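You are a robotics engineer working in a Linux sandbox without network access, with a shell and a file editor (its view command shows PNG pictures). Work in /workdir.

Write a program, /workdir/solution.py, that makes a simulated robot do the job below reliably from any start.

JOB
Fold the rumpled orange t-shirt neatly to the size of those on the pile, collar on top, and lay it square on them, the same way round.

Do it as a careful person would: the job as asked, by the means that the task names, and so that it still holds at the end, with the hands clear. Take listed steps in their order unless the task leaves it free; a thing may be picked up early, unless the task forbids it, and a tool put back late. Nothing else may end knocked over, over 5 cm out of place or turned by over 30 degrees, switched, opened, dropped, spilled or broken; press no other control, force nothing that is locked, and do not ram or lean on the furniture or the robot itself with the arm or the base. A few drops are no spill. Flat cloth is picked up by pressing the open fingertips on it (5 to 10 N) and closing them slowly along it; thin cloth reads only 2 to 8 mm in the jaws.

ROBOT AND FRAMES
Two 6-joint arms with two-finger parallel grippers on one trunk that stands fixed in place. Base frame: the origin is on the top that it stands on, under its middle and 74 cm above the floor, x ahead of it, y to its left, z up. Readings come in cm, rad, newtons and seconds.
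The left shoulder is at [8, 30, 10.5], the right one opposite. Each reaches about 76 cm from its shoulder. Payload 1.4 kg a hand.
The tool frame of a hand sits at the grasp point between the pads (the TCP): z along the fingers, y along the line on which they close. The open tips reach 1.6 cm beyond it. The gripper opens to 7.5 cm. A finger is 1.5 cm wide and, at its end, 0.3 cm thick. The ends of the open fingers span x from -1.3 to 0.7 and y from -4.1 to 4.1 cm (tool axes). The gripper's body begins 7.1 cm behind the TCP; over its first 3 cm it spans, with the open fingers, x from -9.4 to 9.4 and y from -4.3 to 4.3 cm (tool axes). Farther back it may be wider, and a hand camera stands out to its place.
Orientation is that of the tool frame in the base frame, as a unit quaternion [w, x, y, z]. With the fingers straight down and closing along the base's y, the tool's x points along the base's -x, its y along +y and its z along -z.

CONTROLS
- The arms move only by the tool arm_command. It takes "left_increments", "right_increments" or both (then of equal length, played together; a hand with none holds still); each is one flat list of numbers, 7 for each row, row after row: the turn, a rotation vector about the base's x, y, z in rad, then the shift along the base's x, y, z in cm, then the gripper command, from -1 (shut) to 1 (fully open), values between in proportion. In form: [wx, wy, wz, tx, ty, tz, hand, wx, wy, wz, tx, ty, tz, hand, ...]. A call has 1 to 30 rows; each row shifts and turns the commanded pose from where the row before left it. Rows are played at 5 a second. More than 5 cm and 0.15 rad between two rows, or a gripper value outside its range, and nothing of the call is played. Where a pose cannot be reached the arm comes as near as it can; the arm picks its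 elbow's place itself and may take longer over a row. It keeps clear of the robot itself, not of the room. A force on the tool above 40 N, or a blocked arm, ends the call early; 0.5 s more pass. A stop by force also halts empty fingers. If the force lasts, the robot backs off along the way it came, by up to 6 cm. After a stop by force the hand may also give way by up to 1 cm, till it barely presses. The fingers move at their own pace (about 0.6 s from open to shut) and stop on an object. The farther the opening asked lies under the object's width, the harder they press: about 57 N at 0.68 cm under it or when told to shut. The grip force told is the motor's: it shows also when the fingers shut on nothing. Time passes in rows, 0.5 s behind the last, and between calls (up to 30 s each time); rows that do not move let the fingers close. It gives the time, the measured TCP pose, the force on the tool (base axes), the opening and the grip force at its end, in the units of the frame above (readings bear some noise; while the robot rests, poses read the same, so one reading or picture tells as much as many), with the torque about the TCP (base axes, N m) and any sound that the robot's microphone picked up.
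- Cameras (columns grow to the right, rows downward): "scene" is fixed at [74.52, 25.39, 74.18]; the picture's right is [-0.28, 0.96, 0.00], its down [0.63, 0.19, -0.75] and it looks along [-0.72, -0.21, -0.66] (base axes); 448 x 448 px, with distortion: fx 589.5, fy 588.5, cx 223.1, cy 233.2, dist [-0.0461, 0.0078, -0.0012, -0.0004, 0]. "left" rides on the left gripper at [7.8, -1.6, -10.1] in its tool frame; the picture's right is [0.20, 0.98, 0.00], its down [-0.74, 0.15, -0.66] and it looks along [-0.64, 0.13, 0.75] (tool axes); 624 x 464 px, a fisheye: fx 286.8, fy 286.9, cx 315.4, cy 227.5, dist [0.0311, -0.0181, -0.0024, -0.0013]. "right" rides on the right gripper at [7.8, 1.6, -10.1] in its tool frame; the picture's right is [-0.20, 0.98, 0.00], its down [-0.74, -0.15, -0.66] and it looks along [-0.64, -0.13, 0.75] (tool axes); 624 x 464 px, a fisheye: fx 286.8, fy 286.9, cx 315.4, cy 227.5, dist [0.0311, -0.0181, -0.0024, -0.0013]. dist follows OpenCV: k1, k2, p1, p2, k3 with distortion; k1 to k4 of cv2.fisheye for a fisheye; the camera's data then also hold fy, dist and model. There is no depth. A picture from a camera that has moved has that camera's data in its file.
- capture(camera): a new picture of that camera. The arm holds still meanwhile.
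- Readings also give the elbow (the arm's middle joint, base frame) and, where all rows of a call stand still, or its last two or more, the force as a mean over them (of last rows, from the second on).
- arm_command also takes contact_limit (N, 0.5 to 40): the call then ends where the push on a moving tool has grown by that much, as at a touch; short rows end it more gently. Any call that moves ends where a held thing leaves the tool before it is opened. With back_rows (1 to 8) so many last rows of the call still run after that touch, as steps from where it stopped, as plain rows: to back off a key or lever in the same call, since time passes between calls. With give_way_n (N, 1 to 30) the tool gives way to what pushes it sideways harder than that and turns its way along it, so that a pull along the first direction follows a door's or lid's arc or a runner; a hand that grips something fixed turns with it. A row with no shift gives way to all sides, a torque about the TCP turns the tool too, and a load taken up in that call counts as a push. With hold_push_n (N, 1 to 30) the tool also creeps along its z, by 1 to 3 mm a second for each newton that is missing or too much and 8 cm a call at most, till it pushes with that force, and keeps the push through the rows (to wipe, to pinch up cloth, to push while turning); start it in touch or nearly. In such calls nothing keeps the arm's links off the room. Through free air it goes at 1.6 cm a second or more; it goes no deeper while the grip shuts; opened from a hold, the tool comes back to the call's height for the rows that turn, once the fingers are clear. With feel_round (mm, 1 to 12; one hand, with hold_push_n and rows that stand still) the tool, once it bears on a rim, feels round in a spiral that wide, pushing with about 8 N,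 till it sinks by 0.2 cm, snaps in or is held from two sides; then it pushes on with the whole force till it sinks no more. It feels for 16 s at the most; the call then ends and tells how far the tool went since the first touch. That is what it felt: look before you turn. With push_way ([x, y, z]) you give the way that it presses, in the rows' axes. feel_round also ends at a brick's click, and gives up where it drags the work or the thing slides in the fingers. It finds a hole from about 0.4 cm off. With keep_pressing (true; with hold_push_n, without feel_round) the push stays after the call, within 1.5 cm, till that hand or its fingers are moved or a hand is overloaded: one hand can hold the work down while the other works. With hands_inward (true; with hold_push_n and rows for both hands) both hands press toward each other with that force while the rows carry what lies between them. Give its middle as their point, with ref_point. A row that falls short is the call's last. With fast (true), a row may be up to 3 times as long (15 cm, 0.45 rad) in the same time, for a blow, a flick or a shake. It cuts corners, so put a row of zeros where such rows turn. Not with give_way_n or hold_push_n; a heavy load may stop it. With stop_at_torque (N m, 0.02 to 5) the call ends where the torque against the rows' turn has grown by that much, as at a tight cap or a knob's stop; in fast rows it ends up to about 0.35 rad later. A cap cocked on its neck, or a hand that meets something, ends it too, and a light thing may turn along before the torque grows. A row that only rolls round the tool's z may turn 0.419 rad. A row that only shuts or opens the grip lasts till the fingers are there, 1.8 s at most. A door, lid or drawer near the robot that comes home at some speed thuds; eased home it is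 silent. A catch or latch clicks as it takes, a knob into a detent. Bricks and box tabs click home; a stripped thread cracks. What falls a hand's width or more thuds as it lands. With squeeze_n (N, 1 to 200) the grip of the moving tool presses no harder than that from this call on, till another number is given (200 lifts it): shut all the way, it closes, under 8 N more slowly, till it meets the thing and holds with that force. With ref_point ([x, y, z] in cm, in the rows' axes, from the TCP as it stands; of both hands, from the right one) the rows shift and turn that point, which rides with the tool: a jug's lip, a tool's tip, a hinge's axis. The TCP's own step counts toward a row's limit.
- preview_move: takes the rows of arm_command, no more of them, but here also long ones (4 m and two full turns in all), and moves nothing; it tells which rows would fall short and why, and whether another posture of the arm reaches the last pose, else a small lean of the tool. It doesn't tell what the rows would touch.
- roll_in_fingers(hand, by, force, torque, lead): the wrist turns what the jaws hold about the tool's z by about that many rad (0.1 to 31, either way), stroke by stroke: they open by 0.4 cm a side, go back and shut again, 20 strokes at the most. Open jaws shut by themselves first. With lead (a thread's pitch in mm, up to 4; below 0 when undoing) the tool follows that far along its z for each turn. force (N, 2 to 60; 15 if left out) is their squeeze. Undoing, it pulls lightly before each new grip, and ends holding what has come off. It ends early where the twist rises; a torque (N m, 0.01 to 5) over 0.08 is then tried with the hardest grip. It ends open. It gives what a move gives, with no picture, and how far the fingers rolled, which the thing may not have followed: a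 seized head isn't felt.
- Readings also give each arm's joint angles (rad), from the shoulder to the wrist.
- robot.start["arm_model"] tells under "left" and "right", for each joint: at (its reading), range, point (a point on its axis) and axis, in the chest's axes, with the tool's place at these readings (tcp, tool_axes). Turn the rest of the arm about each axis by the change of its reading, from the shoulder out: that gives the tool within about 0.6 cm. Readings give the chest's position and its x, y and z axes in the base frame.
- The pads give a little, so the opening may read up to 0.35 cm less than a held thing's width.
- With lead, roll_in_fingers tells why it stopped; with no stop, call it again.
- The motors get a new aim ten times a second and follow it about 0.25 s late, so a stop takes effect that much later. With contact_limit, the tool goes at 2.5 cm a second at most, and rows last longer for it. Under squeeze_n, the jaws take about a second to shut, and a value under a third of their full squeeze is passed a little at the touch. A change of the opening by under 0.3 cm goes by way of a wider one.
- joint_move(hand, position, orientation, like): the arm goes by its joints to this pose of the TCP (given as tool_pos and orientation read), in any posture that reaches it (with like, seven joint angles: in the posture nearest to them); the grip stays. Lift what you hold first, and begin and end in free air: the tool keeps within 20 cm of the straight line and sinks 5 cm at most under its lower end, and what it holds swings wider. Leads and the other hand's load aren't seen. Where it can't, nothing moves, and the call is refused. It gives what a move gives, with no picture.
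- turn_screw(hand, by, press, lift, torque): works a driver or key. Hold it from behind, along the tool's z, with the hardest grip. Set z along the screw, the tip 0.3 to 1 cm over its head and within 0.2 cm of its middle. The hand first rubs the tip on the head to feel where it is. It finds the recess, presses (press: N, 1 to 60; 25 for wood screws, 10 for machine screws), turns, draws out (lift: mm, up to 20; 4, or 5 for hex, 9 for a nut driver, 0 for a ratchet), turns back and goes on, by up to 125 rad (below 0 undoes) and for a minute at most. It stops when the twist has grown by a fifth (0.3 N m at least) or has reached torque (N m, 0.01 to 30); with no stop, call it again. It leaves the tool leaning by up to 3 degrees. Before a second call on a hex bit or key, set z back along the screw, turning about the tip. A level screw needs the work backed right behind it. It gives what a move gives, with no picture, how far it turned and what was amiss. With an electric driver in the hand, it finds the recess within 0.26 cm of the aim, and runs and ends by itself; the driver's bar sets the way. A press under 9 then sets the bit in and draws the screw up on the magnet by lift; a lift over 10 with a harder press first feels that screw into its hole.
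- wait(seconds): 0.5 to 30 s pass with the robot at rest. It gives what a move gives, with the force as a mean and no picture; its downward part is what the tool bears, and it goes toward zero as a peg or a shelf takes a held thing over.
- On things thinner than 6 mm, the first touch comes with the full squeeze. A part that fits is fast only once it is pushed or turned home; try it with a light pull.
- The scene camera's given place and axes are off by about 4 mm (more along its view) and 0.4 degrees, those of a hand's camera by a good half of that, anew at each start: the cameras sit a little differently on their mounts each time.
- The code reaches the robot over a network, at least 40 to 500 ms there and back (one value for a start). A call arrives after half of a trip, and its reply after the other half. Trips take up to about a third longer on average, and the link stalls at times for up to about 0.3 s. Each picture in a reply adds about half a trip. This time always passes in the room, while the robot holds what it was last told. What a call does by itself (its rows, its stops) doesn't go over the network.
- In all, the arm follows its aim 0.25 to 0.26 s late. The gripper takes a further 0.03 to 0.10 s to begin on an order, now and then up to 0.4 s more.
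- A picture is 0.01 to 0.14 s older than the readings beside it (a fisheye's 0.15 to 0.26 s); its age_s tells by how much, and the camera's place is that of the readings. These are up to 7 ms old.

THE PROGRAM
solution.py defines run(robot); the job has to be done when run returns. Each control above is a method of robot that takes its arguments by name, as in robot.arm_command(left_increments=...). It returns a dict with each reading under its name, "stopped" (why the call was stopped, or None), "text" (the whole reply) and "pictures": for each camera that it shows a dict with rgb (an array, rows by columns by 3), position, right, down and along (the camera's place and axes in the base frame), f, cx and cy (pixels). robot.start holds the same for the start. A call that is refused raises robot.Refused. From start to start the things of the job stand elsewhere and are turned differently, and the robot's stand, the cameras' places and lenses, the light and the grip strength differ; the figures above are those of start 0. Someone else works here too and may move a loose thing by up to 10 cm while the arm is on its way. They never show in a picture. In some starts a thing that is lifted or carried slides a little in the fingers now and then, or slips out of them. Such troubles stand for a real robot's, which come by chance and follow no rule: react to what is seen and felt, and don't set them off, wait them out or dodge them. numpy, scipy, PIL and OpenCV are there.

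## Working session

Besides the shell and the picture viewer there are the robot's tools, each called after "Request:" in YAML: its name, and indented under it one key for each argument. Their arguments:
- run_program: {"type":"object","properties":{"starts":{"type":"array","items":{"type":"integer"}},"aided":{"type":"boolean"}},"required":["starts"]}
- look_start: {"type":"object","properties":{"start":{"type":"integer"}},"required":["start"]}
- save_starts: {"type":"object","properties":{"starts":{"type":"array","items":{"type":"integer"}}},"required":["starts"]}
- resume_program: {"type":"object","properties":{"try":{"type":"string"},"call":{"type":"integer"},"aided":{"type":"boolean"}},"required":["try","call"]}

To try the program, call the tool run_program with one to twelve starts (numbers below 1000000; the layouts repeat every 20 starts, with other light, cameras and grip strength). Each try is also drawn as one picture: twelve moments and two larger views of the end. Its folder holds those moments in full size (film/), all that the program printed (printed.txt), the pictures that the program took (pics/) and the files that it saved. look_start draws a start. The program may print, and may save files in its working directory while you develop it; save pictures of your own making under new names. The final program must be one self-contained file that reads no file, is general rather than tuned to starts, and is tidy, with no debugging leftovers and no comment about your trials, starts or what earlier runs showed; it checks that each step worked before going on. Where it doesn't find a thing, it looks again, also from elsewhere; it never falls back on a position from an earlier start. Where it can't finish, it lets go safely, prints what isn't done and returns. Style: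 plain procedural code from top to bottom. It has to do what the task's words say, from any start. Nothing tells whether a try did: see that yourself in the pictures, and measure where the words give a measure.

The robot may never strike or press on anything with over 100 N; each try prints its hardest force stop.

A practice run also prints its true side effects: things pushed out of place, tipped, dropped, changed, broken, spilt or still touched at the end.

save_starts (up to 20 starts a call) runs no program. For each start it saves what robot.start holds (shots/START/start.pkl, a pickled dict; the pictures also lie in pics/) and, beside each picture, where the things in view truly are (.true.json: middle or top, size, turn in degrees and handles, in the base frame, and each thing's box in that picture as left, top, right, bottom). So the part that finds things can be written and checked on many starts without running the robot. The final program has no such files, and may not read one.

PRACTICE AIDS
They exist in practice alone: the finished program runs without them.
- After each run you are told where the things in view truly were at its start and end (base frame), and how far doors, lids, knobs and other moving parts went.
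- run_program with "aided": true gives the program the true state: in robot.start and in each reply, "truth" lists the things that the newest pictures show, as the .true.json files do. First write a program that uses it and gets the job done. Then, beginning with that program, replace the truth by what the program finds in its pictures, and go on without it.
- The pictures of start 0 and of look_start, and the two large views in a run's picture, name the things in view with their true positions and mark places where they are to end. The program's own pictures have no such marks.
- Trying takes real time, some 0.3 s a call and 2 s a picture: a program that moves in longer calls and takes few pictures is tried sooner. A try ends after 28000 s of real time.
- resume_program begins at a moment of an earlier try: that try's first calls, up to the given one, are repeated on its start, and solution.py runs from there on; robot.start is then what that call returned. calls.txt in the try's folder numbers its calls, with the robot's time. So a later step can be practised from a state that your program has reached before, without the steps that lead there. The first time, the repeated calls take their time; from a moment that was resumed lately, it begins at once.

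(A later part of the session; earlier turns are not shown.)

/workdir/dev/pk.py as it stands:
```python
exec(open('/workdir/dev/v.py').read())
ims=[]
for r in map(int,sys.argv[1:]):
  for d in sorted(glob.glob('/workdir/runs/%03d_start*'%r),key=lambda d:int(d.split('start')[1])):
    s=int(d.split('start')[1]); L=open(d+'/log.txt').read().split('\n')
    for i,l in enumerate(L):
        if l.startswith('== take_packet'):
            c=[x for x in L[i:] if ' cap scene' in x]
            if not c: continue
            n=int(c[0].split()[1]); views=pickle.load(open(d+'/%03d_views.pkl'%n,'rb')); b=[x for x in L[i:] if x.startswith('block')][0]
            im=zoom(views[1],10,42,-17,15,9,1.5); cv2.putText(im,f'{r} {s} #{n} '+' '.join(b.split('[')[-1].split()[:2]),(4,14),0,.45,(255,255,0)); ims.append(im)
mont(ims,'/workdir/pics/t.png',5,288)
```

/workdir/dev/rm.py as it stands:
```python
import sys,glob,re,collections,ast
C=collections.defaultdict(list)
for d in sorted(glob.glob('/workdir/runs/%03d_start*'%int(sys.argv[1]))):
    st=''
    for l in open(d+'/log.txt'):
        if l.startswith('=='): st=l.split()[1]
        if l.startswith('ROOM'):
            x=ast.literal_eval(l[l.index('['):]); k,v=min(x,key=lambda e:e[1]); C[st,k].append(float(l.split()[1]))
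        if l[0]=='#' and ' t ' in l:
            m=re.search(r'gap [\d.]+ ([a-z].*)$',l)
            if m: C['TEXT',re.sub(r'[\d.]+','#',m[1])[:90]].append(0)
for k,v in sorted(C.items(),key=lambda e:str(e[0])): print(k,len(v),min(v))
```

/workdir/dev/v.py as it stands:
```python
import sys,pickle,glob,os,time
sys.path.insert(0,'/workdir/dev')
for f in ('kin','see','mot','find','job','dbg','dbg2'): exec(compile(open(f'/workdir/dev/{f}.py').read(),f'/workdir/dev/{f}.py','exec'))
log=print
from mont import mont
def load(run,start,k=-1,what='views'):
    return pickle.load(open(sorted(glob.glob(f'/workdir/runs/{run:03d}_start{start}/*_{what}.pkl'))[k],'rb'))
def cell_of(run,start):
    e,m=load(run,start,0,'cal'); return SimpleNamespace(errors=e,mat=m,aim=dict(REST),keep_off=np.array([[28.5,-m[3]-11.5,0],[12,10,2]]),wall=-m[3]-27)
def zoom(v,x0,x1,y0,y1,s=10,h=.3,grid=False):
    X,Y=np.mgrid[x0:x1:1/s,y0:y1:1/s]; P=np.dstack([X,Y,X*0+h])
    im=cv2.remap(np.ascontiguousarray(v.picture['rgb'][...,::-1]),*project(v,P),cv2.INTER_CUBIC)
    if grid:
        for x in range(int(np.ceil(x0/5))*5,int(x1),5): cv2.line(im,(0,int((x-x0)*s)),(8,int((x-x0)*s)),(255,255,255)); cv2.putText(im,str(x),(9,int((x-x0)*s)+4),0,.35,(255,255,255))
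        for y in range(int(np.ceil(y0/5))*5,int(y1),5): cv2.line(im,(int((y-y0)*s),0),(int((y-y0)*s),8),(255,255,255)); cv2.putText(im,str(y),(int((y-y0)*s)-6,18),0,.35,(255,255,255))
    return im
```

Request:
run_program:
  starts: [21,22,28,29,35,37,38,39,40,44,46,47]
  aided: true

```text
start 21: the program ran to its end; ended at 410 s after 149 calls; force stops 0; side effects: none; picture: runs/031_start21/film.png
truly, at the start (base frame, cm): orange t-shirt middle [23.8, 15.3, 2.4], its own corners (two of the hem, then the upper outer ends) [[23.1, 18.2, 0.1], [21.9, 16.0, 0.1], [26.2, 10.4, 0.1], [15.7, 16.7, 0.7]], the middle of its top edge [29.9, 15.3, 1.0], 23% lying open; folded orange t-shirt middle [28.5, -27.5, 3.1], turned 91.0 degrees; folded orange t-shirt middle [27.5, -27.9, 1.0], turned 89.0 degrees; cool pack middle [36.2, 50.5, 0.8], turned -179.0 degrees; test strip box middle [24.2, 50.7, 0.9], turned 178.0 degrees; blue mailer left inner wall middle [27.6, 61.5, 0.2], turned to 0.0 degrees (shut 90.0, open 0.0); blue mailer left wall top middle [27.6, 65.1, 0.2], turned to 0.0 degrees (shut 90.0, open 0.0); blue mailer left front ear middle [37.0, 69.8, 0.2], turned to -0.0 degrees (shut 90.0, open 0.0); blue mailer left outer wall middle [27.6, 68.8, 0.2], turned to 0.0 degrees (shut 90.0, open 0.0)
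truly, at the end (base frame, cm): orange t-shirt middle [29.5, -27.7, 5.6], its own corners (two of the hem, then the upper outer ends) [[21.6, -28.7, 5.1], [21.5, -25.0, 4.7], [26.7, -32.3, 6.0], [32.4, -29.7, 5.0]], the middle of its top edge [18.1, -27.6, 4.3], 26% lying open; folded orange t-shirt middle [28.5, -27.5, 3.1], turned 91.0 degrees; folded orange t-shirt middle [27.5, -27.9, 1.0], turned 89.0 degrees
truly, parts that move: blue mailer left inner wall turns from 90 (shut) to 0 (open) degrees: 0 at the start, 0 to 0 on the way, 0 at the end; blue mailer left wall top turns from 90 (shut) to 0 (open) degrees: 0 at the start, 0 to 0 on the way, 0 at the end; blue mailer left front ear turns from 90 (shut) to 0 (open) degrees: -0 at the start, -0 to -0 on the way, -0 at the end; blue mailer left outer wall turns from 90 (shut) to 0 (open) degrees: 0 at the start, 0 to 0 on the way, 0 at the end; blue mailer left back ear turns from 90 (shut) to 0 (open) degrees: 0 at the start, 0 to 0 on the way, 0 at the end; blue mailer left lid wing turns from 90 (shut) to 0 (open) degrees: 0 at the start, 0 to 0 on the way, 0 at the end; blue mailer back wall turns from 90 (shut) to 0 (open) degrees: -0 at the start, -0 to -0 on the way, -0 at the end
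Done: the shirt lies folded on the pile.

start 22: the program ran to its end; ended at 474 s after 166 calls; force stops 0; side effects: none; picture: runs/031_start22/film.png
truly, at the start (base frame, cm): orange t-shirt middle [20.2, 0.4, 2.4], its own corners (two of the hem, then the upper outer ends) [[19.0, 3.2, 0.1], [18.2, 0.8, 0.1], [23.3, -4.1, 0.1], [11.9, 0.6, 0.7]], the middle of its top edge [26.2, 1.4, 1.0], 23% lying open; folded orange t-shirt middle [28.5, -32.5, 3.1], turned 91.0 degrees; folded orange t-shirt middle [27.5, -32.9, 1.0], turned 89.0 degrees; cool pack middle [36.2, 45.5, 0.8], turned -179.0 degrees; test strip box middle [24.2, 45.7, 0.9], turned 178.0 degrees; blue mailer left inner wall middle [27.6, 56.5, 0.2], turned to 0.0 degrees (shut 90.0, open 0.0); blue mailer left wall top middle [27.6, 60.1, 0.2], turned to 0.0 degrees (shut 90.0, open 0.0); blue mailer left front ear middle [37.0, 64.8, 0.2], turned to -0.0 degrees (shut 90.0, open 0.0); blue mailer left outer wall middle [27.6, 63.8, 0.2], turned to 0.0 degrees (shut 90.0, open 0.0)
truly, at the end (base frame, cm): orange t-shirt middle [29.8, -32.3, 5.5], its own corners (two of the hem, then the upper outer ends) [[19.5, -35.0, 4.6], [20.8, -27.4, 4.3], [28.0, -37.0, 6.8], [33.8, -34.4, 4.8]], the middle of its top edge [19.4, -32.8, 4.5], 26% lying open; folded orange t-shirt middle [28.5, -32.5, 3.1], turned 91.0 degrees; folded orange t-shirt middle [27.5, -32.9, 1.0], turned 89.0 degrees
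truly, parts that move: blue mailer left inner wall turns from 90 (shut) to 0 (open) degrees: 0 at the start, 0 to 0 on the way, 0 at the end; blue mailer left wall top turns from 90 (shut) to 0 (open) degrees: 0 at the start, 0 to 0 on the way, 0 at the end; blue mailer left front ear turns from 90 (shut) to 0 (open) degrees: -0 at the start, -0 to -0 on the way, -0 at the end; blue mailer left outer wall turns from 90 (shut) to 0 (open) degrees: 0 at the start, 0 to 0 on the way, 0 at the end; blue mailer left back ear turns from 90 (shut) to 0 (open) degrees: 0 at the start, 0 to 0 on the way, 0 at the end; blue mailer left lid wing turns from 90 (shut) to 0 (open) degrees: 0 at the start, 0 to 0 on the way, 0 at the end; blue mailer back wall turns from 90 (shut) to 0 (open) degrees: -0 at the start, -0 to -0 on the way, -0 at the end; blue mailer front wall turns from 90 (shut) to 0 (open) degrees: 0 at the start, 0 to 0 on the way, 0 at the end
Done: the shirt lies folded on the pile.

start 28: the program ran to its end; ended at 460 s after 180 calls; force stops 0; side effects: none; picture: runs/031_start28/film.png
truly, at the start (base frame, cm): orange t-shirt middle [19.4, 8.9, 2.4], its own corners (two of the hem, then the upper outer ends) [[17.5, 11.3, 0.1], [17.3, 8.8, 0.1], [23.5, 5.4, 0.1], [11.3, 7.0, 0.7]], the middle of its top edge [24.9, 11.4, 1.0], 23% lying open; folded orange t-shirt middle [28.5, -27.5, 3.1], turned 91.0 degrees; folded orange t-shirt middle [27.5, -27.9, 1.0], turned 89.0 degrees; cool pack middle [36.2, 50.5, 0.8], turned -179.0 degrees; test strip box middle [24.2, 50.7, 0.9], turned 178.0 degrees; blue mailer left inner wall middle [27.6, 61.5, 0.2], turned to 0.0 degrees (shut 90.0, open 0.0); blue mailer left wall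 top middle [27.6, 65.1, 0.2], turned to 0.0 degrees (shut 90.0, open 0.0); blue mailer left front ear middle [37.0, 69.8, 0.2], turned to -0.0 degrees (shut 90.0, open 0.0); blue mailer left outer wall middle [27.6, 68.8, 0.2], turned to 0.0 degrees (shut 90.0, open 0.0)
truly, at the end (base frame, cm): orange t-shirt middle [28.6, -27.2, 5.5], its own corners (two of the hem, then the upper outer ends) [[21.6, -29.5, 5.4], [21.3, -24.5, 4.8], [25.3, -32.7, 5.6], [30.3, -24.2, 5.3]], the middle of its top edge [16.9, -27.3, 4.2], 26% lying open; folded orange t-shirt middle [28.5, -27.5, 3.1], turned 91.0 degrees; folded orange t-shirt middle [27.5, -27.9, 1.0], turned 89.0 degrees
truly, parts that move: blue mailer left inner wall turns from 90 (shut) to 0 (open) degrees: 0 at the start, 0 to 0 on the way, 0 at the end; blue mailer left wall top turns from 90 (shut) to 0 (open) degrees: 0 at the start, 0 to 0 on the way, 0 at the end; blue mailer left front ear turns from 90 (shut) to 0 (open) degrees: -0 at the start, -0 to -0 on the way, -0 at the end; blue mailer left outer wall turns from 90 (shut) to 0 (open) degrees: 0 at the start, 0 to 0 on the way, 0 at the end; blue mailer left back ear turns from 90 (shut) to 0 (open) degrees: 0 at the start, 0 to 0 on the way, 0 at the end; blue mailer left lid wing turns from 90 (shut) to 0 (open) degrees: 0 at the start, 0 to 0 on the way, 0 at the end; blue mailer back wall turns from 90 (shut) to 0 (open) degrees: -0 at the start, -0 to -0 on the way, -0 at the end
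Done: the shirt lies folded on the pile.

start 29: the program ran to its end; ended at 314 s after 132 calls; force stops 0; side effects: none; picture: runs/031_start29/film.png
truly, at the start (base frame, cm): orange t-shirt middle [19.3, 6.8, 2.4], its own corners (two of the hem, then the upper outer ends) [[19.2, 9.9, 0.1], [17.6, 7.9, 0.1], [20.7, 1.6, 0.1], [11.7, 9.9, 0.7]], the middle of its top edge [25.3, 5.7, 1.0], 24% lying open; folded orange t-shirt middle [28.5, -27.5, 3.1], turned 91.0 degrees; folded orange t-shirt middle [27.5, -27.9, 1.0], turned 89.0 degrees; cool pack middle [36.2, 50.5, 0.8], turned -179.0 degrees; test strip box middle [24.2, 50.7, 0.9], turned 178.0 degrees; blue mailer left inner wall middle [27.6, 61.5, 0.2], turned to 0.0 degrees (shut 90.0, open 0.0); blue mailer left wall top middle [27.6, 65.1, 0.2], turned to 0.0 degrees (shut 90.0, open 0.0); blue mailer left front ear middle [37.0, 69.8, 0.2], turned to -0.0 degrees (shut 90.0, open 0.0); blue mailer left outer wall middle [27.6, 68.8, 0.2], turned to 0.0 degrees (shut 90.0, open 0.0)
truly, at the end (base frame, cm): orange t-shirt middle [30.1, -27.6, 5.6], its own corners (two of the hem, then the upper outer ends) [[19.9, -32.8, 4.9], [20.3, -22.6, 4.3], [27.1, -31.7, 6.5], [34.4, -28.5, 4.6]], the middle of its top edge [19.8, -28.2, 4.3], 25% lying open; folded orange t-shirt middle [28.5, -27.5, 3.1], turned 91.0 degrees; folded orange t-shirt middle [27.5, -27.9, 1.0], turned 89.0 degrees
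truly, parts that move: blue mailer left inner wall turns from 90 (shut) to 0 (open) degrees: 0 at the start, 0 to 0 on the way, 0 at the end; blue mailer left wall top turns from 90 (shut) to 0 (open) degrees: 0 at the start, 0 to 0 on the way, 0 at the end; blue mailer left front ear turns from 90 (shut) to 0 (open) degrees: -0 at the start, -0 to -0 on the way, -0 at the end; blue mailer left outer wall turns from 90 (shut) to 0 (open) degrees: 0 at the start, 0 to 0 on the way, 0 at the end; blue mailer left back ear turns from 90 (shut) to 0 (open) degrees: 0 at the start, 0 to 0 on the way, 0 at the end; blue mailer left lid wing turns from 90 (shut) to 0 (open) degrees: 0 at the start, 0 to 0 on the way, 0 at the end
Done: the shirt lies folded on the pile.

start 35: the program ran to its end; ended at 419 s after 167 calls; force stops 0; side effects: none; picture: runs/031_start35/film.png
truly, at the start (base frame, cm): orange t-shirt middle [21.3, 11.5, 2.4], its own corners (two of the hem, then the upper outer ends) [[20.3, 14.4, 0.1], [19.3, 12.0, 0.1], [24.2, 6.9, 0.1], [13.1, 12.1, 0.7]], the middle of its top edge [27.4, 12.2, 1.0], 23% lying open; folded orange t-shirt middle [28.5, -32.5, 3.1], turned 91.0 degrees; folded orange t-shirt middle [27.5, -32.9, 1.0], turned 89.0 degrees; cool pack middle [36.2, 45.5, 0.8], turned -179.0 degrees; test strip box middle [24.2, 45.7, 0.9], turned 178.0 degrees; blue mailer left inner wall middle [27.6, 56.5, 0.2], turned to 0.0 degrees (shut 90.0, open 0.0); pond sample flask middle [12.5, 45.5, 1.0], turned -178.0 degrees; blue mailer left wall top middle [27.6, 60.1, 0.2], turned to 0.0 degrees (shut 90.0, open 0.0); blue mailer left front ear middle [37.0, 64.8, 0.2], turned to -0.0 degrees (shut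 90.0, open 0.0); blue mailer left outer wall middle [27.6, 63.8, 0.2], turned to 0.0 degrees (shut 90.0, open 0.0)
truly, at the end (base frame, cm): orange t-shirt middle [30.0, -31.9, 5.7], its own corners (two of the hem, then the upper outer ends) [[18.5, -37.7, 5.5], [20.8, -29.3, 5.1], [26.5, -35.0, 5.5], [35.8, -30.9, 6.1]], the middle of its top edge [20.8, -34.9, 5.6], 25% lying open; folded orange t-shirt middle [28.5, -32.5, 3.1], turned 91.0 degrees; folded orange t-shirt middle [27.5, -32.9, 1.0], turned 89.0 degrees
truly, parts that move: blue mailer left inner wall turns from 90 (shut) to 0 (open) degrees: 0 at the start, 0 to 0 on the way, 0 at the end; blue mailer left wall top turns from 90 (shut) to 0 (open) degrees: 0 at the start, 0 to 0 on the way, 0 at the end; blue mailer left front ear turns from 90 (shut) to 0 (open) degrees: -0 at the start, -0 to -0 on the way, -0 at the end; blue mailer left outer wall turns from 90 (shut) to 0 (open) degrees: 0 at the start, 0 to 0 on the way, 0 at the end; blue mailer left back ear turns from 90 (shut) to 0 (open) degrees: 0 at the start, 0 to 0 on the way, 0 at the end; blue mailer left lid wing turns from 90 (shut) to 0 (open) degrees: 0 at the start, 0 to 0 on the way, 0 at the end; blue mailer back wall turns from 90 (shut) to 0 (open) degrees: -0 at the start, -0 to -0 on the way, -0 at the end; blue mailer lid turns from 90 (shut) to 0 (open) degrees: -0 at the start, -0 to -0 on the way, -0 at the end
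Done: the shirt lies folded on the pile.

start 37: the program ran to its end; ended at 572 s after 216 calls; force stops 0; side effects: none; picture: runs/031_start37/film.png
truly, at the start (base frame, cm): orange t-shirt middle [18.0, 8.5, 2.4], its own corners (two of the hem, then the upper outer ends) [[16.7, 11.2, 0.1], [16.0, 8.8, 0.1], [21.3, 4.2, 0.1], [9.8, 8.4, 0.7]], the middle of its top edge [24.0, 9.7, 1.0], 23% lying open; folded orange t-shirt middle [28.5, -27.5, 3.1], turned 91.0 degrees; folded orange t-shirt middle [27.5, -27.9, 1.0], turned 89.0 degrees; cool pack middle [36.2, 50.5, 0.8], turned -179.0 degrees; test strip box middle [24.2, 50.7, 0.9], turned 178.0 degrees; blue mailer left inner wall middle [27.6, 61.5, 0.2], turned to 0.0 degrees (shut 90.0, open 0.0); blue mailer left wall top middle [27.6, 65.1, 0.2], turned to 0.0 degrees (shut 90.0, open 0.0); blue mailer left front ear middle [37.0, 69.8, 0.2], turned to -0.0 degrees (shut 90.0, open 0.0); blue mailer left outer wall middle [27.6, 68.8, 0.2], turned to 0.0 degrees (shut 90.0, open 0.0)
truly, at the end (base frame, cm): orange t-shirt middle [30.1, -28.2, 5.5], its own corners (two of the hem, then the upper outer ends) [[19.8, -30.6, 4.9], [20.0, -23.4, 4.9], [30.9, -31.8, 7.0], [33.8, -32.1, 5.0]], the middle of its top edge [18.5, -28.0, 4.4], 27% lying open; folded orange t-shirt middle [28.5, -27.5, 3.1], turned 91.0 degrees; folded orange t-shirt middle [27.5, -27.9, 1.0], turned 89.0 degrees
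truly, parts that move: blue mailer left inner wall turns from 90 (shut) to 0 (open) degrees: 0 at the start, 0 to 0 on the way, 0 at the end; blue mailer left wall top turns from 90 (shut) to 0 (open) degrees: 0 at the start, 0 to 0 on the way, 0 at the end; blue mailer left front ear turns from 90 (shut) to 0 (open) degrees: -0 at the start, -0 to -0 on the way, -0 at the end; blue mailer left outer wall turns from 90 (shut) to 0 (open) degrees: 0 at the start, 0 to 0 on the way, 0 at the end; blue mailer left back ear turns from 90 (shut) to 0 (open) degrees: 0 at the start, 0 to 0 on the way, 0 at the end; blue mailer left lid wing turns from 90 (shut) to 0 (open) degrees: 0 at the start, 0 to 0 on the way, 0 at the end; blue mailer back wall turns from 90 (shut) to 0 (open) degrees: -0 at the start, -0 to -0 on the way, -0 at the end
Done: the shirt lies folded on the pile.

start 38: the program ran to its end; ended at 442 s after 159 calls; force stops 0; side effects: none; picture: runs/031_start38/film.png
truly, at the start (base frame, cm): orange t-shirt middle [20.9, 11.1, 2.4], its own corners (two of the hem, then the upper outer ends) [[20.8, 14.2, 0.1], [19.2, 12.3, 0.1], [22.1, 5.8, 0.1], [13.3, 14.4, 0.7]], the middle of its top edge [26.8, 9.8, 1.0], 23% lying open; folded orange t-shirt middle [28.5, -32.5, 3.1], turned 91.0 degrees; folded orange t-shirt middle [27.5, -32.9, 1.0], turned 89.0 degrees; cool pack middle [36.2, 45.5, 0.8], turned -179.0 degrees; test strip box middle [24.2, 45.7, 0.9], turned 178.0 degrees; blue mailer left inner wall middle [27.6, 56.5, 0.2], turned to 0.0 degrees (shut 90.0, open 0.0); blue mailer left wall top middle [27.6, 60.1, 0.2], turned to 0.0 degrees (shut 90.0, open 0.0); blue mailer left front ear middle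 [37.0, 64.8, 0.2], turned to -0.0 degrees (shut 90.0, open 0.0); blue mailer left outer wall middle [27.6, 63.8, 0.2], turned to 0.0 degrees (shut 90.0, open 0.0)
truly, at the end (base frame, cm): orange t-shirt middle [29.4, -32.8, 5.5], its own corners (two of the hem, then the upper outer ends) [[19.7, -37.4, 4.8], [20.8, -30.1, 4.6], [25.1, -36.3, 6.2], [33.2, -35.4, 4.6]], the middle of its top edge [18.3, -33.7, 4.3], 27% lying open; folded orange t-shirt middle [28.5, -32.5, 3.1], turned 91.0 degrees; folded orange t-shirt middle [27.5, -32.9, 1.0], turned 89.0 degrees
truly, parts that move: blue mailer left inner wall turns from 90 (shut) to 0 (open) degrees: 0 at the start, 0 to 0 on the way, 0 at the end; blue mailer left wall top turns from 90 (shut) to 0 (open) degrees: 0 at the start, 0 to 0 on the way, 0 at the end; blue mailer left front ear turns from 90 (shut) to 0 (open) degrees: -0 at the start, -0 to -0 on the way, -0 at the end; blue mailer left outer wall turns from 90 (shut) to 0 (open) degrees: 0 at the start, 0 to 0 on the way, 0 at the end; blue mailer left back ear turns from 90 (shut) to 0 (open) degrees: 0 at the start, 0 to 0 on the way, 0 at the end; blue mailer left lid wing turns from 90 (shut) to 0 (open) degrees: 0 at the start, 0 to 0 on the way, 0 at the end
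Done: the shirt lies folded on the pile.

start 39: the program ran to its end; ended at 715 s after 247 calls; force stops 0; side effects: none; picture: runs/031_start39/film.png
truly, at the start (base frame, cm): orange t-shirt middle [20.2, 7.3, 2.4], its own corners (two of the hem, then the upper outer ends) [[20.6, 10.3, 0.1], [18.7, 8.7, 0.1], [20.6, 1.8, 0.1], [13.3, 11.7, 0.7]], the middle of its top edge [25.9, 5.0, 1.0], 24% lying open; folded orange t-shirt middle [28.5, -27.5, 3.1], turned 91.0 degrees; folded orange t-shirt middle [27.5, -27.9, 1.0], turned 89.0 degrees; cool pack middle [36.2, 50.5, 0.8], turned -179.0 degrees; test strip box middle [24.2, 50.7, 0.9], turned 178.0 degrees; blue mailer left inner wall middle [27.6, 61.5, 0.2], turned to 0.0 degrees (shut 90.0, open 0.0); blue mailer left wall top middle [27.6, 65.1, 0.2], turned to 0.0 degrees (shut 90.0, open 0.0); blue mailer left front ear middle [37.0, 69.8, 0.2], turned to -0.0 degrees (shut 90.0, open 0.0); blue mailer left outer wall middle [27.6, 68.8, 0.2], turned to 0.0 degrees (shut 90.0, open 0.0)
truly, at the end (base frame, cm): orange t-shirt middle [29.8, -27.9, 5.4], its own corners (two of the hem, then the upper outer ends) [[20.6, -30.8, 5.1], [20.0, -23.0, 4.6], [29.3, -32.2, 6.0], [31.9, -31.1, 5.5]], the middle of its top edge [18.1, -27.5, 4.4], 27% lying open; folded orange t-shirt middle [28.5, -27.5, 3.1], turned 91.0 degrees; folded orange t-shirt middle [27.5, -27.9, 1.0], turned 89.0 degrees
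truly, parts that move: blue mailer left inner wall turns from 90 (shut) to 0 (open) degrees: 0 at the start, 0 to 0 on the way, 0 at the end; blue mailer left wall top turns from 90 (shut) to 0 (open) degrees: 0 at the start, 0 to 0 on the way, 0 at the end; blue mailer left front ear turns from 90 (shut) to 0 (open) degrees: -0 at the start, -0 to -0 on the way, -0 at the end; blue mailer left outer wall turns from 90 (shut) to 0 (open) degrees: 0 at the start, 0 to 0 on the way, 0 at the end; blue mailer left back ear turns from 90 (shut) to 0 (open) degrees: 0 at the start, 0 to 0 on the way, 0 at the end; blue mailer left lid wing turns from 90 (shut) to 0 (open) degrees: 0 at the start, 0 to 0 on the way, 0 at the end
Setback: a move fell short
Done: the shirt lies folded on the pile.

start 40: the program ran to its end; ended at 375 s after 131 calls; force stops 0; side effects: none; picture: runs/031_start40/film.png
truly, at the start (base frame, cm): orange t-shirt middle [25.4, 13.1, 2.4], its own corners (two of the hem, then the upper outer ends) [[24.1, 15.8, 0.1], [23.4, 13.4, 0.1], [28.8, 8.8, 0.1], [17.2, 12.9, 0.7]], the middle of its top edge [31.3, 14.5, 1.0], 23% lying open; folded orange t-shirt middle [28.5, -27.5, 3.1], turned 91.0 degrees; folded orange t-shirt middle [27.5, -27.9, 1.0], turned 89.0 degrees; cool pack middle [36.2, 50.5, 0.8], turned -179.0 degrees; test strip box middle [24.2, 50.7, 0.9], turned 178.0 degrees; blue mailer left inner wall middle [27.6, 61.5, 0.2], turned to 0.0 degrees (shut 90.0, open 0.0); blue mailer left wall top middle [27.6, 65.1, 0.2], turned to 0.0 degrees (shut 90.0, open 0.0); blue mailer left front ear middle [37.0, 69.8, 0.2], turned to -0.0 degrees (shut 90.0, open 0.0); blue mailer left outer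 wall middle [27.6, 68.8, 0.2], turned to 0.0 degrees (shut 90.0, open 0.0)
truly, at the end (base frame, cm): orange t-shirt middle [30.4, -27.4, 5.6], its own corners (two of the hem, then the upper outer ends) [[22.1, -29.9, 5.1], [22.4, -23.4, 4.8], [28.9, -33.8, 5.9], [34.5, -24.4, 4.9]], the middle of its top edge [18.5, -29.0, 4.3], 25% lying open; folded orange t-shirt middle [28.5, -27.5, 3.1], turned 91.0 degrees; folded orange t-shirt middle [27.5, -27.9, 1.0], turned 89.0 degrees
truly, parts that move: blue mailer left inner wall turns from 90 (shut) to 0 (open) degrees: 0 at the start, 0 to 0 on the way, 0 at the end; blue mailer left wall top turns from 90 (shut) to 0 (open) degrees: 0 at the start, 0 to 0 on the way, 0 at the end; blue mailer left front ear turns from 90 (shut) to 0 (open) degrees: -0 at the start, -0 to -0 on the way, -0 at the end; blue mailer left outer wall turns from 90 (shut) to 0 (open) degrees: 0 at the start, 0 to 0 on the way, 0 at the end; blue mailer left back ear turns from 90 (shut) to 0 (open) degrees: 0 at the start, 0 to 0 on the way, 0 at the end; blue mailer left lid wing turns from 90 (shut) to 0 (open) degrees: 0 at the start, 0 to 0 on the way, 0 at the end
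Done: the shirt lies folded on the pile.

start 44: the program ran to its end; ended at 1153 s after 379 calls; force stops 0; side effects: club tee is still touched; picture: runs/031_start44/film.png
truly, at the start (base frame, cm): orange t-shirt middle [22.2, 9.4, 2.4], its own corners (two of the hem, then the upper outer ends) [[21.9, 12.4, 0.1], [20.4, 10.4, 0.1], [23.8, 4.2, 0.1], [14.4, 12.1, 0.7]], the middle of its top edge [28.2, 8.5, 1.0], 23% lying open; folded orange t-shirt middle [28.5, -27.5, 3.1], turned 91.0 degrees; folded orange t-shirt middle [27.5, -27.9, 1.0], turned 89.0 degrees; cool pack middle [36.2, 50.5, 0.8], turned -179.0 degrees; test strip box middle [24.2, 50.7, 0.9], turned 178.0 degrees; blue mailer left inner wall middle [27.6, 61.5, 0.2], turned to 0.0 degrees (shut 90.0, open 0.0); blue mailer left wall top middle [27.6, 65.1, 0.2], turned to 0.0 degrees (shut 90.0, open 0.0); blue mailer left front ear middle [37.0, 69.8, 0.2], turned to -0.0 degrees (shut 90.0, open 0.0); blue mailer left outer wall middle [27.6, 68.8, 0.2], turned to 0.0 degrees (shut 90.0, open 0.0)
truly, at the end (base frame, cm): orange t-shirt middle [29.3, 18.7, 2.0], its own corners (two of the hem, then the upper outer ends) [[30.8, 5.7, 0.1], [22.4, 11.5, 0.1], [28.0, 33.4, 3.6], [32.1, 5.0, 2.2]], the middle of its top edge [24.0, 28.6, 0.2], 36% lying open; test strip box middle [24.2, 50.7, 0.9], turned 178.0 degrees; pond sample flask middle [12.5, 50.5, 1.0], turned -178.0 degrees; folded orange t-shirt middle [28.4, -27.5, 3.1], turned 91.0 degrees; folded orange t-shirt middle [27.5, -27.9, 1.0], turned 88.0 degrees; blue mailer left outer wall middle [27.6, 68.8, 0.2], turned to 0.0 degrees (shut 90.0, open 0.0); blue mailer left back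 ear middle [18.3, 69.8, 0.2], turned to 0.0 degrees (shut 90.0, open 0.0); blue mailer left lid wing middle [8.7, 70.8, 0.2], turned to 0.0 degrees (shut 90.0, open 0.0)
truly, parts that move: blue mailer left inner wall turns from 90 (shut) to 0 (open) degrees: 0 at the start, 0 to 0 on the way, 0 at the end; blue mailer left wall top turns from 90 (shut) to 0 (open) degrees: 0 at the start, 0 to 0 on the way, 0 at the end; blue mailer left front ear turns from 90 (shut) to 0 (open) degrees: -0 at the start, -0 to -0 on the way, -0 at the end; blue mailer left outer wall turns from 90 (shut) to 0 (open) degrees: 0 at the start, 0 to 0 on the way, 0 at the end; blue mailer left back ear turns from 90 (shut) to 0 (open) degrees: 0 at the start, 0 to 0 on the way, 0 at the end; blue mailer left lid wing turns from 90 (shut) to 0 (open) degrees: 0 at the start, 0 to 0 on the way, 0 at the end
Setback: the shirt lies creased on the pile
Setback: the shirt does not come to lie smooth
FAILED

start 46: the program ran to its end; ended at 400 s after 158 calls; force stops 0; side effects: none; picture: runs/031_start46/film.png
truly, at the start (base frame, cm): orange t-shirt middle [20.4, 6.3, 2.4], its own corners (two of the hem, then the upper outer ends) [[20.9, 9.3, 0.1], [18.9, 7.7, 0.1], [20.6, 0.8, 0.1], [13.6, 10.9, 0.7]], the middle of its top edge [26.0, 3.9, 1.0], 23% lying open; cool pack middle [36.2, 40.5, 0.8], turned -179.0 degrees; folded orange t-shirt middle [28.5, -37.5, 3.1], turned 91.0 degrees; folded orange t-shirt middle [27.5, -37.9, 1.0], turned 89.0 degrees; test strip box middle [24.2, 40.7, 0.9], turned 178.0 degrees; blue mailer left inner wall middle [27.6, 51.5, 0.2], turned to 0.0 degrees (shut 90.0, open 0.0); blue mailer left wall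 top middle [27.6, 55.1, 0.2], turned to 0.0 degrees (shut 90.0, open 0.0); pond sample flask middle [12.5, 40.5, 1.0], turned -178.0 degrees; blue mailer left front ear middle [37.0, 59.8, 0.2], turned to -0.0 degrees (shut 90.0, open 0.0); blue mailer left outer wall middle [27.6, 58.8, 0.2], turned to 0.0 degrees (shut 90.0, open 0.0); blue mailer front wall middle [37.1, 72.5, 0.2], turned to 0.0 degrees (shut 90.0, open 0.0)
truly, at the end (base frame, cm): orange t-shirt middle [29.2, -37.2, 5.4], its own corners (two of the hem, then the upper outer ends) [[18.4, -40.3, 4.7], [20.1, -34.0, 5.4], [25.8, -39.2, 5.9], [33.7, -38.5, 4.7]], the middle of its top edge [17.8, -38.1, 4.6], 28% lying open; folded orange t-shirt middle [28.5, -37.5, 3.1], turned 91.0 degrees; folded orange t-shirt middle [27.5, -37.9, 1.0], turned 89.0 degrees
truly, parts that move: blue mailer left inner wall turns from 90 (shut) to 0 (open) degrees: 0 at the start, 0 to 0 on the way, 0 at the end; blue mailer left wall top turns from 90 (shut) to 0 (open) degrees: 0 at the start, 0 to 0 on the way, 0 at the end; blue mailer left front ear turns from 90 (shut) to 0 (open) degrees: -0 at the start, -0 to -0 on the way, -0 at the end; blue mailer left outer wall turns from 90 (shut) to 0 (open) degrees: 0 at the start, 0 to 0 on the way, 0 at the end; blue mailer front wall turns from 90 (shut) to 0 (open) degrees: 0 at the start, 0 to 0 on the way, 0 at the end; blue mailer left back ear turns from 90 (shut) to 0 (open) degrees: 0 at the start, 0 to 0 on the way, 0 at the end; blue mailer left lid wing turns from 90 (shut) to 0 (open) degrees: 0 at the start, 0 to 0 on the way, 0 at the end; blue mailer back wall turns from 90 (shut) to 0 (open) degrees: -0 at the start, -0 to -0 on the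 way, -0 at the end
Done: the shirt lies folded on the pile.

start 47: the program ran to its end; ended at 350 s after 142 calls; force stops 0; side effects: none; picture: runs/031_start47/film.png
truly, at the start (base frame, cm): orange t-shirt middle [27.7, 9.4, 2.4], its own corners (two of the hem, then the upper outer ends) [[28.2, 12.4, 0.1], [26.2, 10.8, 0.1], [27.9, 3.9, 0.1], [20.9, 14.1, 0.7]], the middle of its top edge [33.2, 6.9, 1.0], 23% lying open; folded orange t-shirt middle [28.5, -27.5, 3.1], turned 91.0 degrees; cool pack middle [36.2, 50.5, 0.8], turned -179.0 degrees; test strip box middle [24.2, 50.7, 0.9], turned 178.0 degrees; blue mailer left inner wall middle [27.6, 61.5, 0.2], turned to 0.0 degrees (shut 90.0, open 0.0); blue mailer left wall top middle [27.6, 65.1, 0.2], turned to 0.0 degrees (shut 90.0, open 0.0); blue mailer left front ear middle [37.0, 69.8, 0.2], turned to -0.0 degrees (shut 90.0, open 0.0); blue mailer left outer wall middle [27.6, 68.8, 0.2], turned to 0.0 degrees (shut 90.0, open 0.0)
truly, at the end (base frame, cm): orange t-shirt middle [29.3, -27.9, 5.6], its own corners (two of the hem, then the upper outer ends) [[19.4, -29.5, 5.0], [19.0, -23.9, 5.0], [26.6, -32.8, 6.4], [32.0, -29.7, 5.2]], the middle of its top edge [18.9, -28.1, 4.7], 26% lying open; folded orange t-shirt middle [28.5, -27.5, 3.1], turned 91.0 degrees; folded orange t-shirt middle [27.5, -27.9, 1.0], turned 89.0 degrees
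truly, parts that move: blue mailer left inner wall turns from 90 (shut) to 0 (open) degrees: 0 at the start, 0 to 0 on the way, 0 at the end; blue mailer left wall top turns from 90 (shut) to 0 (open) degrees: 0 at the start, 0 to 0 on the way, 0 at the end; blue mailer left front ear turns from 90 (shut) to 0 (open) degrees: -0 at the start, -0 to -0 on the way, -0 at the end; blue mailer left outer wall turns from 90 (shut) to 0 (open) degrees: 0 at the start, 0 to 0 on the way, 0 at the end; blue mailer left back ear turns from 90 (shut) to 0 (open) degrees: 0 at the start, 0 to 0 on the way, 0 at the end; blue mailer left lid wing turns from 90 (shut) to 0 (open) degrees: 0 at the start, 0 to 0 on the way, 0 at the end
Done: the shirt lies folded on the pile.
```

```bash
cd /workdir; python3 dev/sum.py 031 | cut -c1-260; python3 dev/fin.py 031; python3 dev/rm.py 031 | cut -c1-200 | head -50
```

```text
21: A336 tr25 len39 A1039 b7 r6 A917 b46 r2 A1169 b25(10.8,13.4) r0 A1169 b8(10.5,10.5) r0 A1127 b9(9.3,9.1) FAR103 TUG103 HALF119 [42.,18.02,0.99,1.04] PK134 [21.87,18.81,0.99,0.37] g.71/.71 g.68/.65 g.68/.61 g.65/.61 CHK145 OVER [ 0.2 0.56 -0.1 0.63] [0.06 0
22: A348 tr25 tr37 len38 A807 b26 rNone tr60 len42 A966 b48 r2 A1258 b6 r0 A1144 b10(10.0,8.5) r0 A1161 b5(10.0,9.2) FAR120 TUG120 HALF136 [42.79,18.67,1.,0.95] PK151 [21.14,19.45,0.99,0.35] g.8/.62 g.75/.6 g.75/.6 g.75/.6 CHK162 OVER [-0.44 0.21 -0.23 0.02] [
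28: A345 tr25 len38 A1083 b31 rNone tr48 len41 A1126 b9 r6 A1043 b12 r2 A1142 b26(10.2,11.9) r0 A1164 b7(10.9,10.7) r0 A1125 b8(9.0,8.7) r0 A1132 b5(9.7,8.3) FAR134 TUG134 HALF150 [42.9,17.41,0.99,1.06] PK165 [20.84,17.73,1.,0.22] g.85/.65 g.83/.61 g.77/.61 g.
29: A352 tr25 len36 A1030 b68 r2 A1196 b7(11.2,11.9) r0 A1124 b10(9.3,8.1) r0 A1138 b9(9.4,9.7) FAR86 TUG86 HALF102 [42.74,18.42,1.,0.94] PK117 [20.91,19.37,1.,0.23] g.7/.67 g.7/.64 g.7/.64 g.67/.64 CHK128 OVER [-0.39 0.25 0.49 0.66] [-0.22 0.41] 0.0 <the shir
35: A353 tr25 tr37 len44 A951 b24 rNone tr60 len38 A1106 b15 r6 A1035 b38 r2 A1164 b26(11.4,11.7) r0 A1161 b9(8.9,10.6) FAR121 TUG121 HALF137 [42.25,19.3,0.97,1.11] PK152 [20.87,19.59,1.,0.21] g.74/.78 g.72/.72 g.72/.69 g.69/.68 CHK163 OVER [-0.26 -0.27 -0.07 
37: A350 tr25 tr37 len36 A665 tr61 len42 A793 b73 tr85 len39 A883 b70 tr109 len41 A948 b27 r2 A1212 b8(13.3,10.0) r0 A1127 b21(8.8,9.1) r0 A1150 b7(10.0,9.5) FAR170 TUG170 HALF186 [42.59,19.04,0.99,0.79] PK201 [21.32,20.23,1.,0.45] g.76/.76 g.73/.73 g.73/.72 g
38: A352 tr25 len38 A1036 b47 r2 A1200 b7(11.5,11.3) r0 A1123 b13(8.5,8.8) r0 A1147 b28(11.6,8.1) r0 A1145 b30(10.5,8.7) r0 A1160 b6(9.5,10.0) FAR113 TUG113 HALF129 [42.54,18.94,1.,0.92] PK144 [21.54,19.82,1.,0.66] g.72/.72 g.72/.68 g.68/.68 g.65/.68 CHK155 OV
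39: A355 tr25 tr37 len36 A1033 b59 r2 A1123 b103(9.8,11.0) tr78 OOR82 <a move fell short> PUT82 A304 tr94 tr106 len40 A907 b38 rNone tr129 len40 A1092 b9 r6 A1067 b35 r2 A1178 b23(11.3,12.7) r0 A1167 b9(10.2,9.9) r0 A1144 b6(9.8,9.5) FAR201 TUG201 HALF217 [42.
40: A338 tr25 len39 A1062 b34 r2 A1205 b16(12.2,11.1) r0 A1136 b18(9.1,8.7) r0 A1141 b14(8.8,8.4) FAR85 TUG85 HALF101 [42.78,16.35,0.99,1.16] PK116 [22.15,17.86,0.98,0.39] g.63/.82 g.61/.78 g.61/.73 g.61/.73 CHK127 OVER [ 0.16 -0.78 -0.25 0.42] [0.01 0.63] 0.0
44: A350 tr25 len37 A1079 b35 r2 A1188 b10(11.4,11.5) r0 A1133 b12(9.3,9.2) r0 A1140 b5(9.5,9.6) FAR84 TUG84 HALF100 [42.57,17.51,1.,0.94] PK115 [20.62,18.79,1.,0.78] g.72/.76 g.7/.76 g.7/.76 g.7/.76 CHK126 OVER [-0.21 0.04 -0.05 0.23] [-0.21 -0.13] 3.96 <the 
46: A352 tr25 tr37 len43 A1017 b38 rNone tr60 len38 A847 b41 r2 A1183 b28 r0 A1189 b8(9.9,10.3) FAR112 TUG112 HALF128 [42.72,19.02,0.98,1.16] PK143 [21.42,20.28,1.,0.51] g.78/.81 g.78/.78 g.74/.74 g.53/.74 CHK154 OVER [ 0.01 0.26 -0.21 0.26] [0.53 0.39] 0.0 <t
47: A359 tr25 tr37 len41 A1266 b34 r3 A1094 b5 r0 A1124 b9(9.5,8.9) FAR88 TUG88 HALF104 [41.99,18.12,0.98,0.76] PK119 [21.27,19.56,1.,0.27] g.73/.57 g.32/.29 [21.5,19.38,1.,0.32] g.83/.77 g.78/.71 g.76/.7 g.74/.7 CHK138 OVER [-0.21 0.86 -0.38 0.16] [-0.35 0.72
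21 149 c [ 1.  -0.2  5.6] neck [-10.4  -0.1   4.3] top 8.1 [[10.0, 8.4, 5.9], [-10.1, 8.4, 5.1], [-10.3, -7.4, 5.4], [9.7, -9.4, 4.9]]
22 166 c [1.3 0.2 5.5] neck [-9.1 -0.3  4.5] top 8.2 [[10.7, -8.1, 5.4], [8.9, 10.4, 5.2], [-9.1, 8.0, 5.2], [-8.4, -8.7, 4.4]]
28 180 c [0.1 0.3 5.5] neck [-11.6   0.2   4.2] top 7.6 [[9.5, -7.7, 5.6], [9.4, 8.9, 4.7], [-11.1, 8.7, 4.7], [-12.2, -5.8, 5.0]]
29 132 c [ 1.6 -0.1  5.6] neck [-8.7 -0.7  4.3] top 8.2 [[10.6, -8.8, 5.8], [10.0, 9.8, 5.9], [-8.1, 8.8, 5.8], [-9.0, -8.4, 4.3]]
35 167 c [1.5 0.6 5.7] neck [-7.7 -2.4  5.6] top 9.0 [[10.7, -7.9, 6.1], [8.4, 10.8, 4.9], [-9.3, 8.2, 6.0], [-9.8, -9.1, 5.3]]
37 216 c [ 1.6 -0.7  5.5] neck [-10.   -0.5   4.4] top 8.6 [[10.1, -10.2, 6.1], [9.7, 9.5, 6.0], [-8.9, 8.6, 4.5], [-7.8, -10.3, 6.9]]
38 159 c [ 0.9 -0.3  5.5] neck [-10.2  -1.2   4.3] top 7.8 [[10.2, -9.0, 6.3], [9.4, 9.8, 5.8], [-10.1, 8.1, 6.0], [-8.9, -9.5, 5.0]]
39 247 c [ 1.3 -0.4  5.4] neck [-10.4   0.    4.4] top 8.1 [[9.2, -9.7, 4.6], [10.6, 9.1, 5.3], [-8.7, 8.3, 6.5], [-9.4, -9.2, 6.2]]
40 131 c [1.9 0.1 5.6] neck [-10.   -1.5   4.3] top 8.8 [[11.1, -7.3, 6.0], [10.1, 9.3, 5.4], [-10.5, 6.3, 4.9], [-11.3, -6.7, 4.6]]
44 130 c [1.8 0.3 5.6] neck [-9.1 -1.5  4.9] top 8.6 [[9.8, -8.6, 7.1], [10.4, 9.5, 5.0], [-10.0, 8.1, 5.0], [-6.7, -10.1, 4.6]]
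46 158 c [0.7 0.3 5.4] neck [-10.7  -0.6   4.6] top 7.9 [[9.8, -8.7, 5.2], [8.8, 10.5, 5.2], [-9.4, 9.6, 6.3], [-9.7, -9.5, 5.1]]
47 142 c [ 0.8 -0.4  5.6] neck [-9.6 -0.6  4.7] top 8.1 [[9.6, -9.2, 5.6], [8.7, 9.4, 4.8], [-9.1, 8.2, 5.1], [-8.0, -10.2, 5.8]]
('TEXT', 'left hand out of reach, approached as far as the arm can: row # (row #: joint # at its end') 1 0
('TEXT', 'stopped in row # (right hand): the held thing left the tool; the commanded pose is now the') 1 0
('fold_in_half', (31, 6)) 12 -1.4
('hang_and_lay', (21, 11)) 2 0.7
('hang_and_lay', (22, 1)) 27 0.2
('hang_and_lay', (22, 8)) 3 0.7
('trail', (11, 19)) 1 -0.2
('trail', (25, 8)) 2 -1.7
```

View /workdir/pics/t.png

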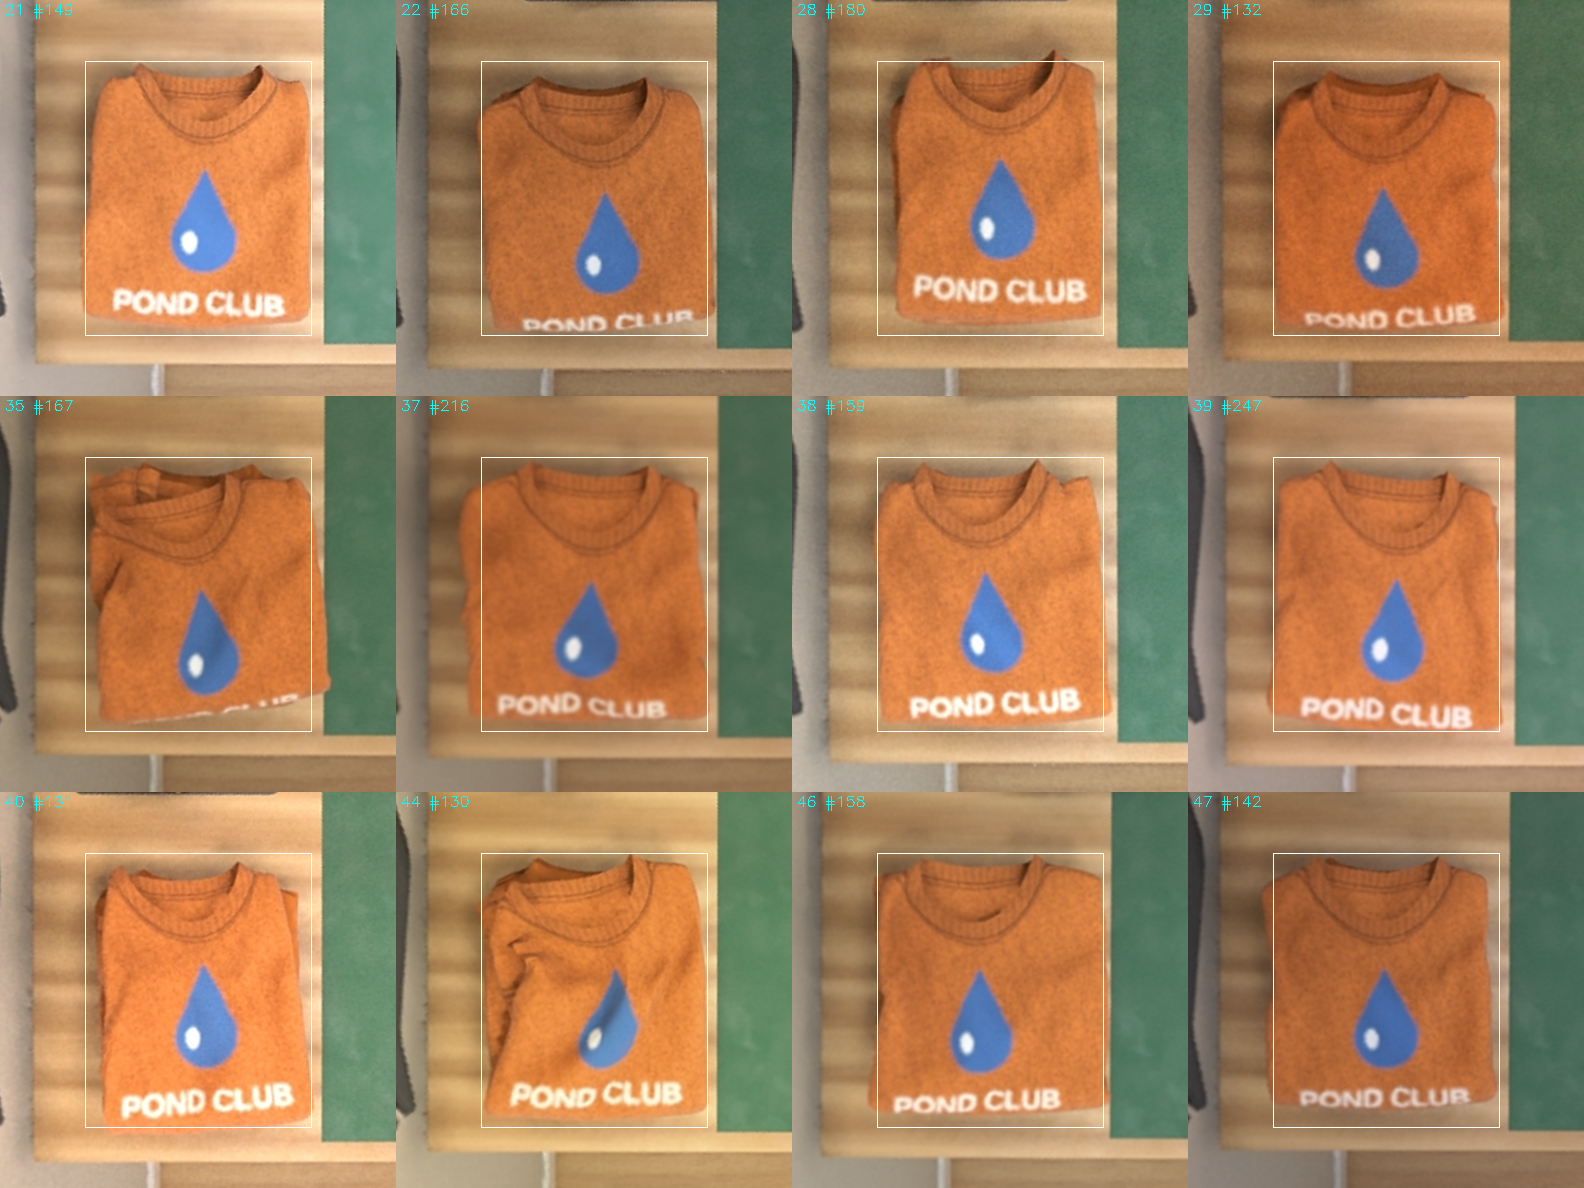

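```bash
cd /workdir; python3 dev/sum.py 031 | grep -E "^(35|44|39)" | cut -c200-1500; python3 dev/pk.py 031
```

```text
78 g.72/.72 g.72/.69 g.69/.68 CHK163 OVER [-0.26 -0.27 -0.07 0.51] [-0.59 -0.49] 0.0 <the shirt lies folded on the pi> t 418
 b9(10.2,9.9) r0 A1144 b6(9.8,9.5) FAR201 TUG201 HALF217 [42.64,18.46,0.99,0.88] PK232 [21.77,20.02,0.99,0.52] g.74/.74 g.74/.7 g.74/.7 g.7/.7 CHK243 OVER [0.56 0.61 0.16 0.41] [0.43 0.71] 0.08 <the shirt lies folded on the pi> t 714
 CHK126 OVER [-0.21 0.04 -0.05 0.23] [-0.21 -0.13] 3.96 <the shirt lies creased on the p> PUT130 PUT142 A315 tr150 tr162 len41 A898 b61 r2 A1198 b19 r0 A1138 b7(10.4,8.0) r0 A1147 b35(12.1,7.2) r0 A1000 b36 r2 A1170 b39(12.3,8.7) r0 A976 b47 r2 A1154 b47(11.2,8.1) r2 A1090 b57(9.0,7.2) r2 A1131 b35(10.2,8.1) r0 A960 b58 r2 <the shirt does not come to lie > PUT326 A1147 b58(12.1,7.8) r2 A1091 b89 tr349 tr361 tr373 <time> <ROUBLE FAILED> t 1152
```

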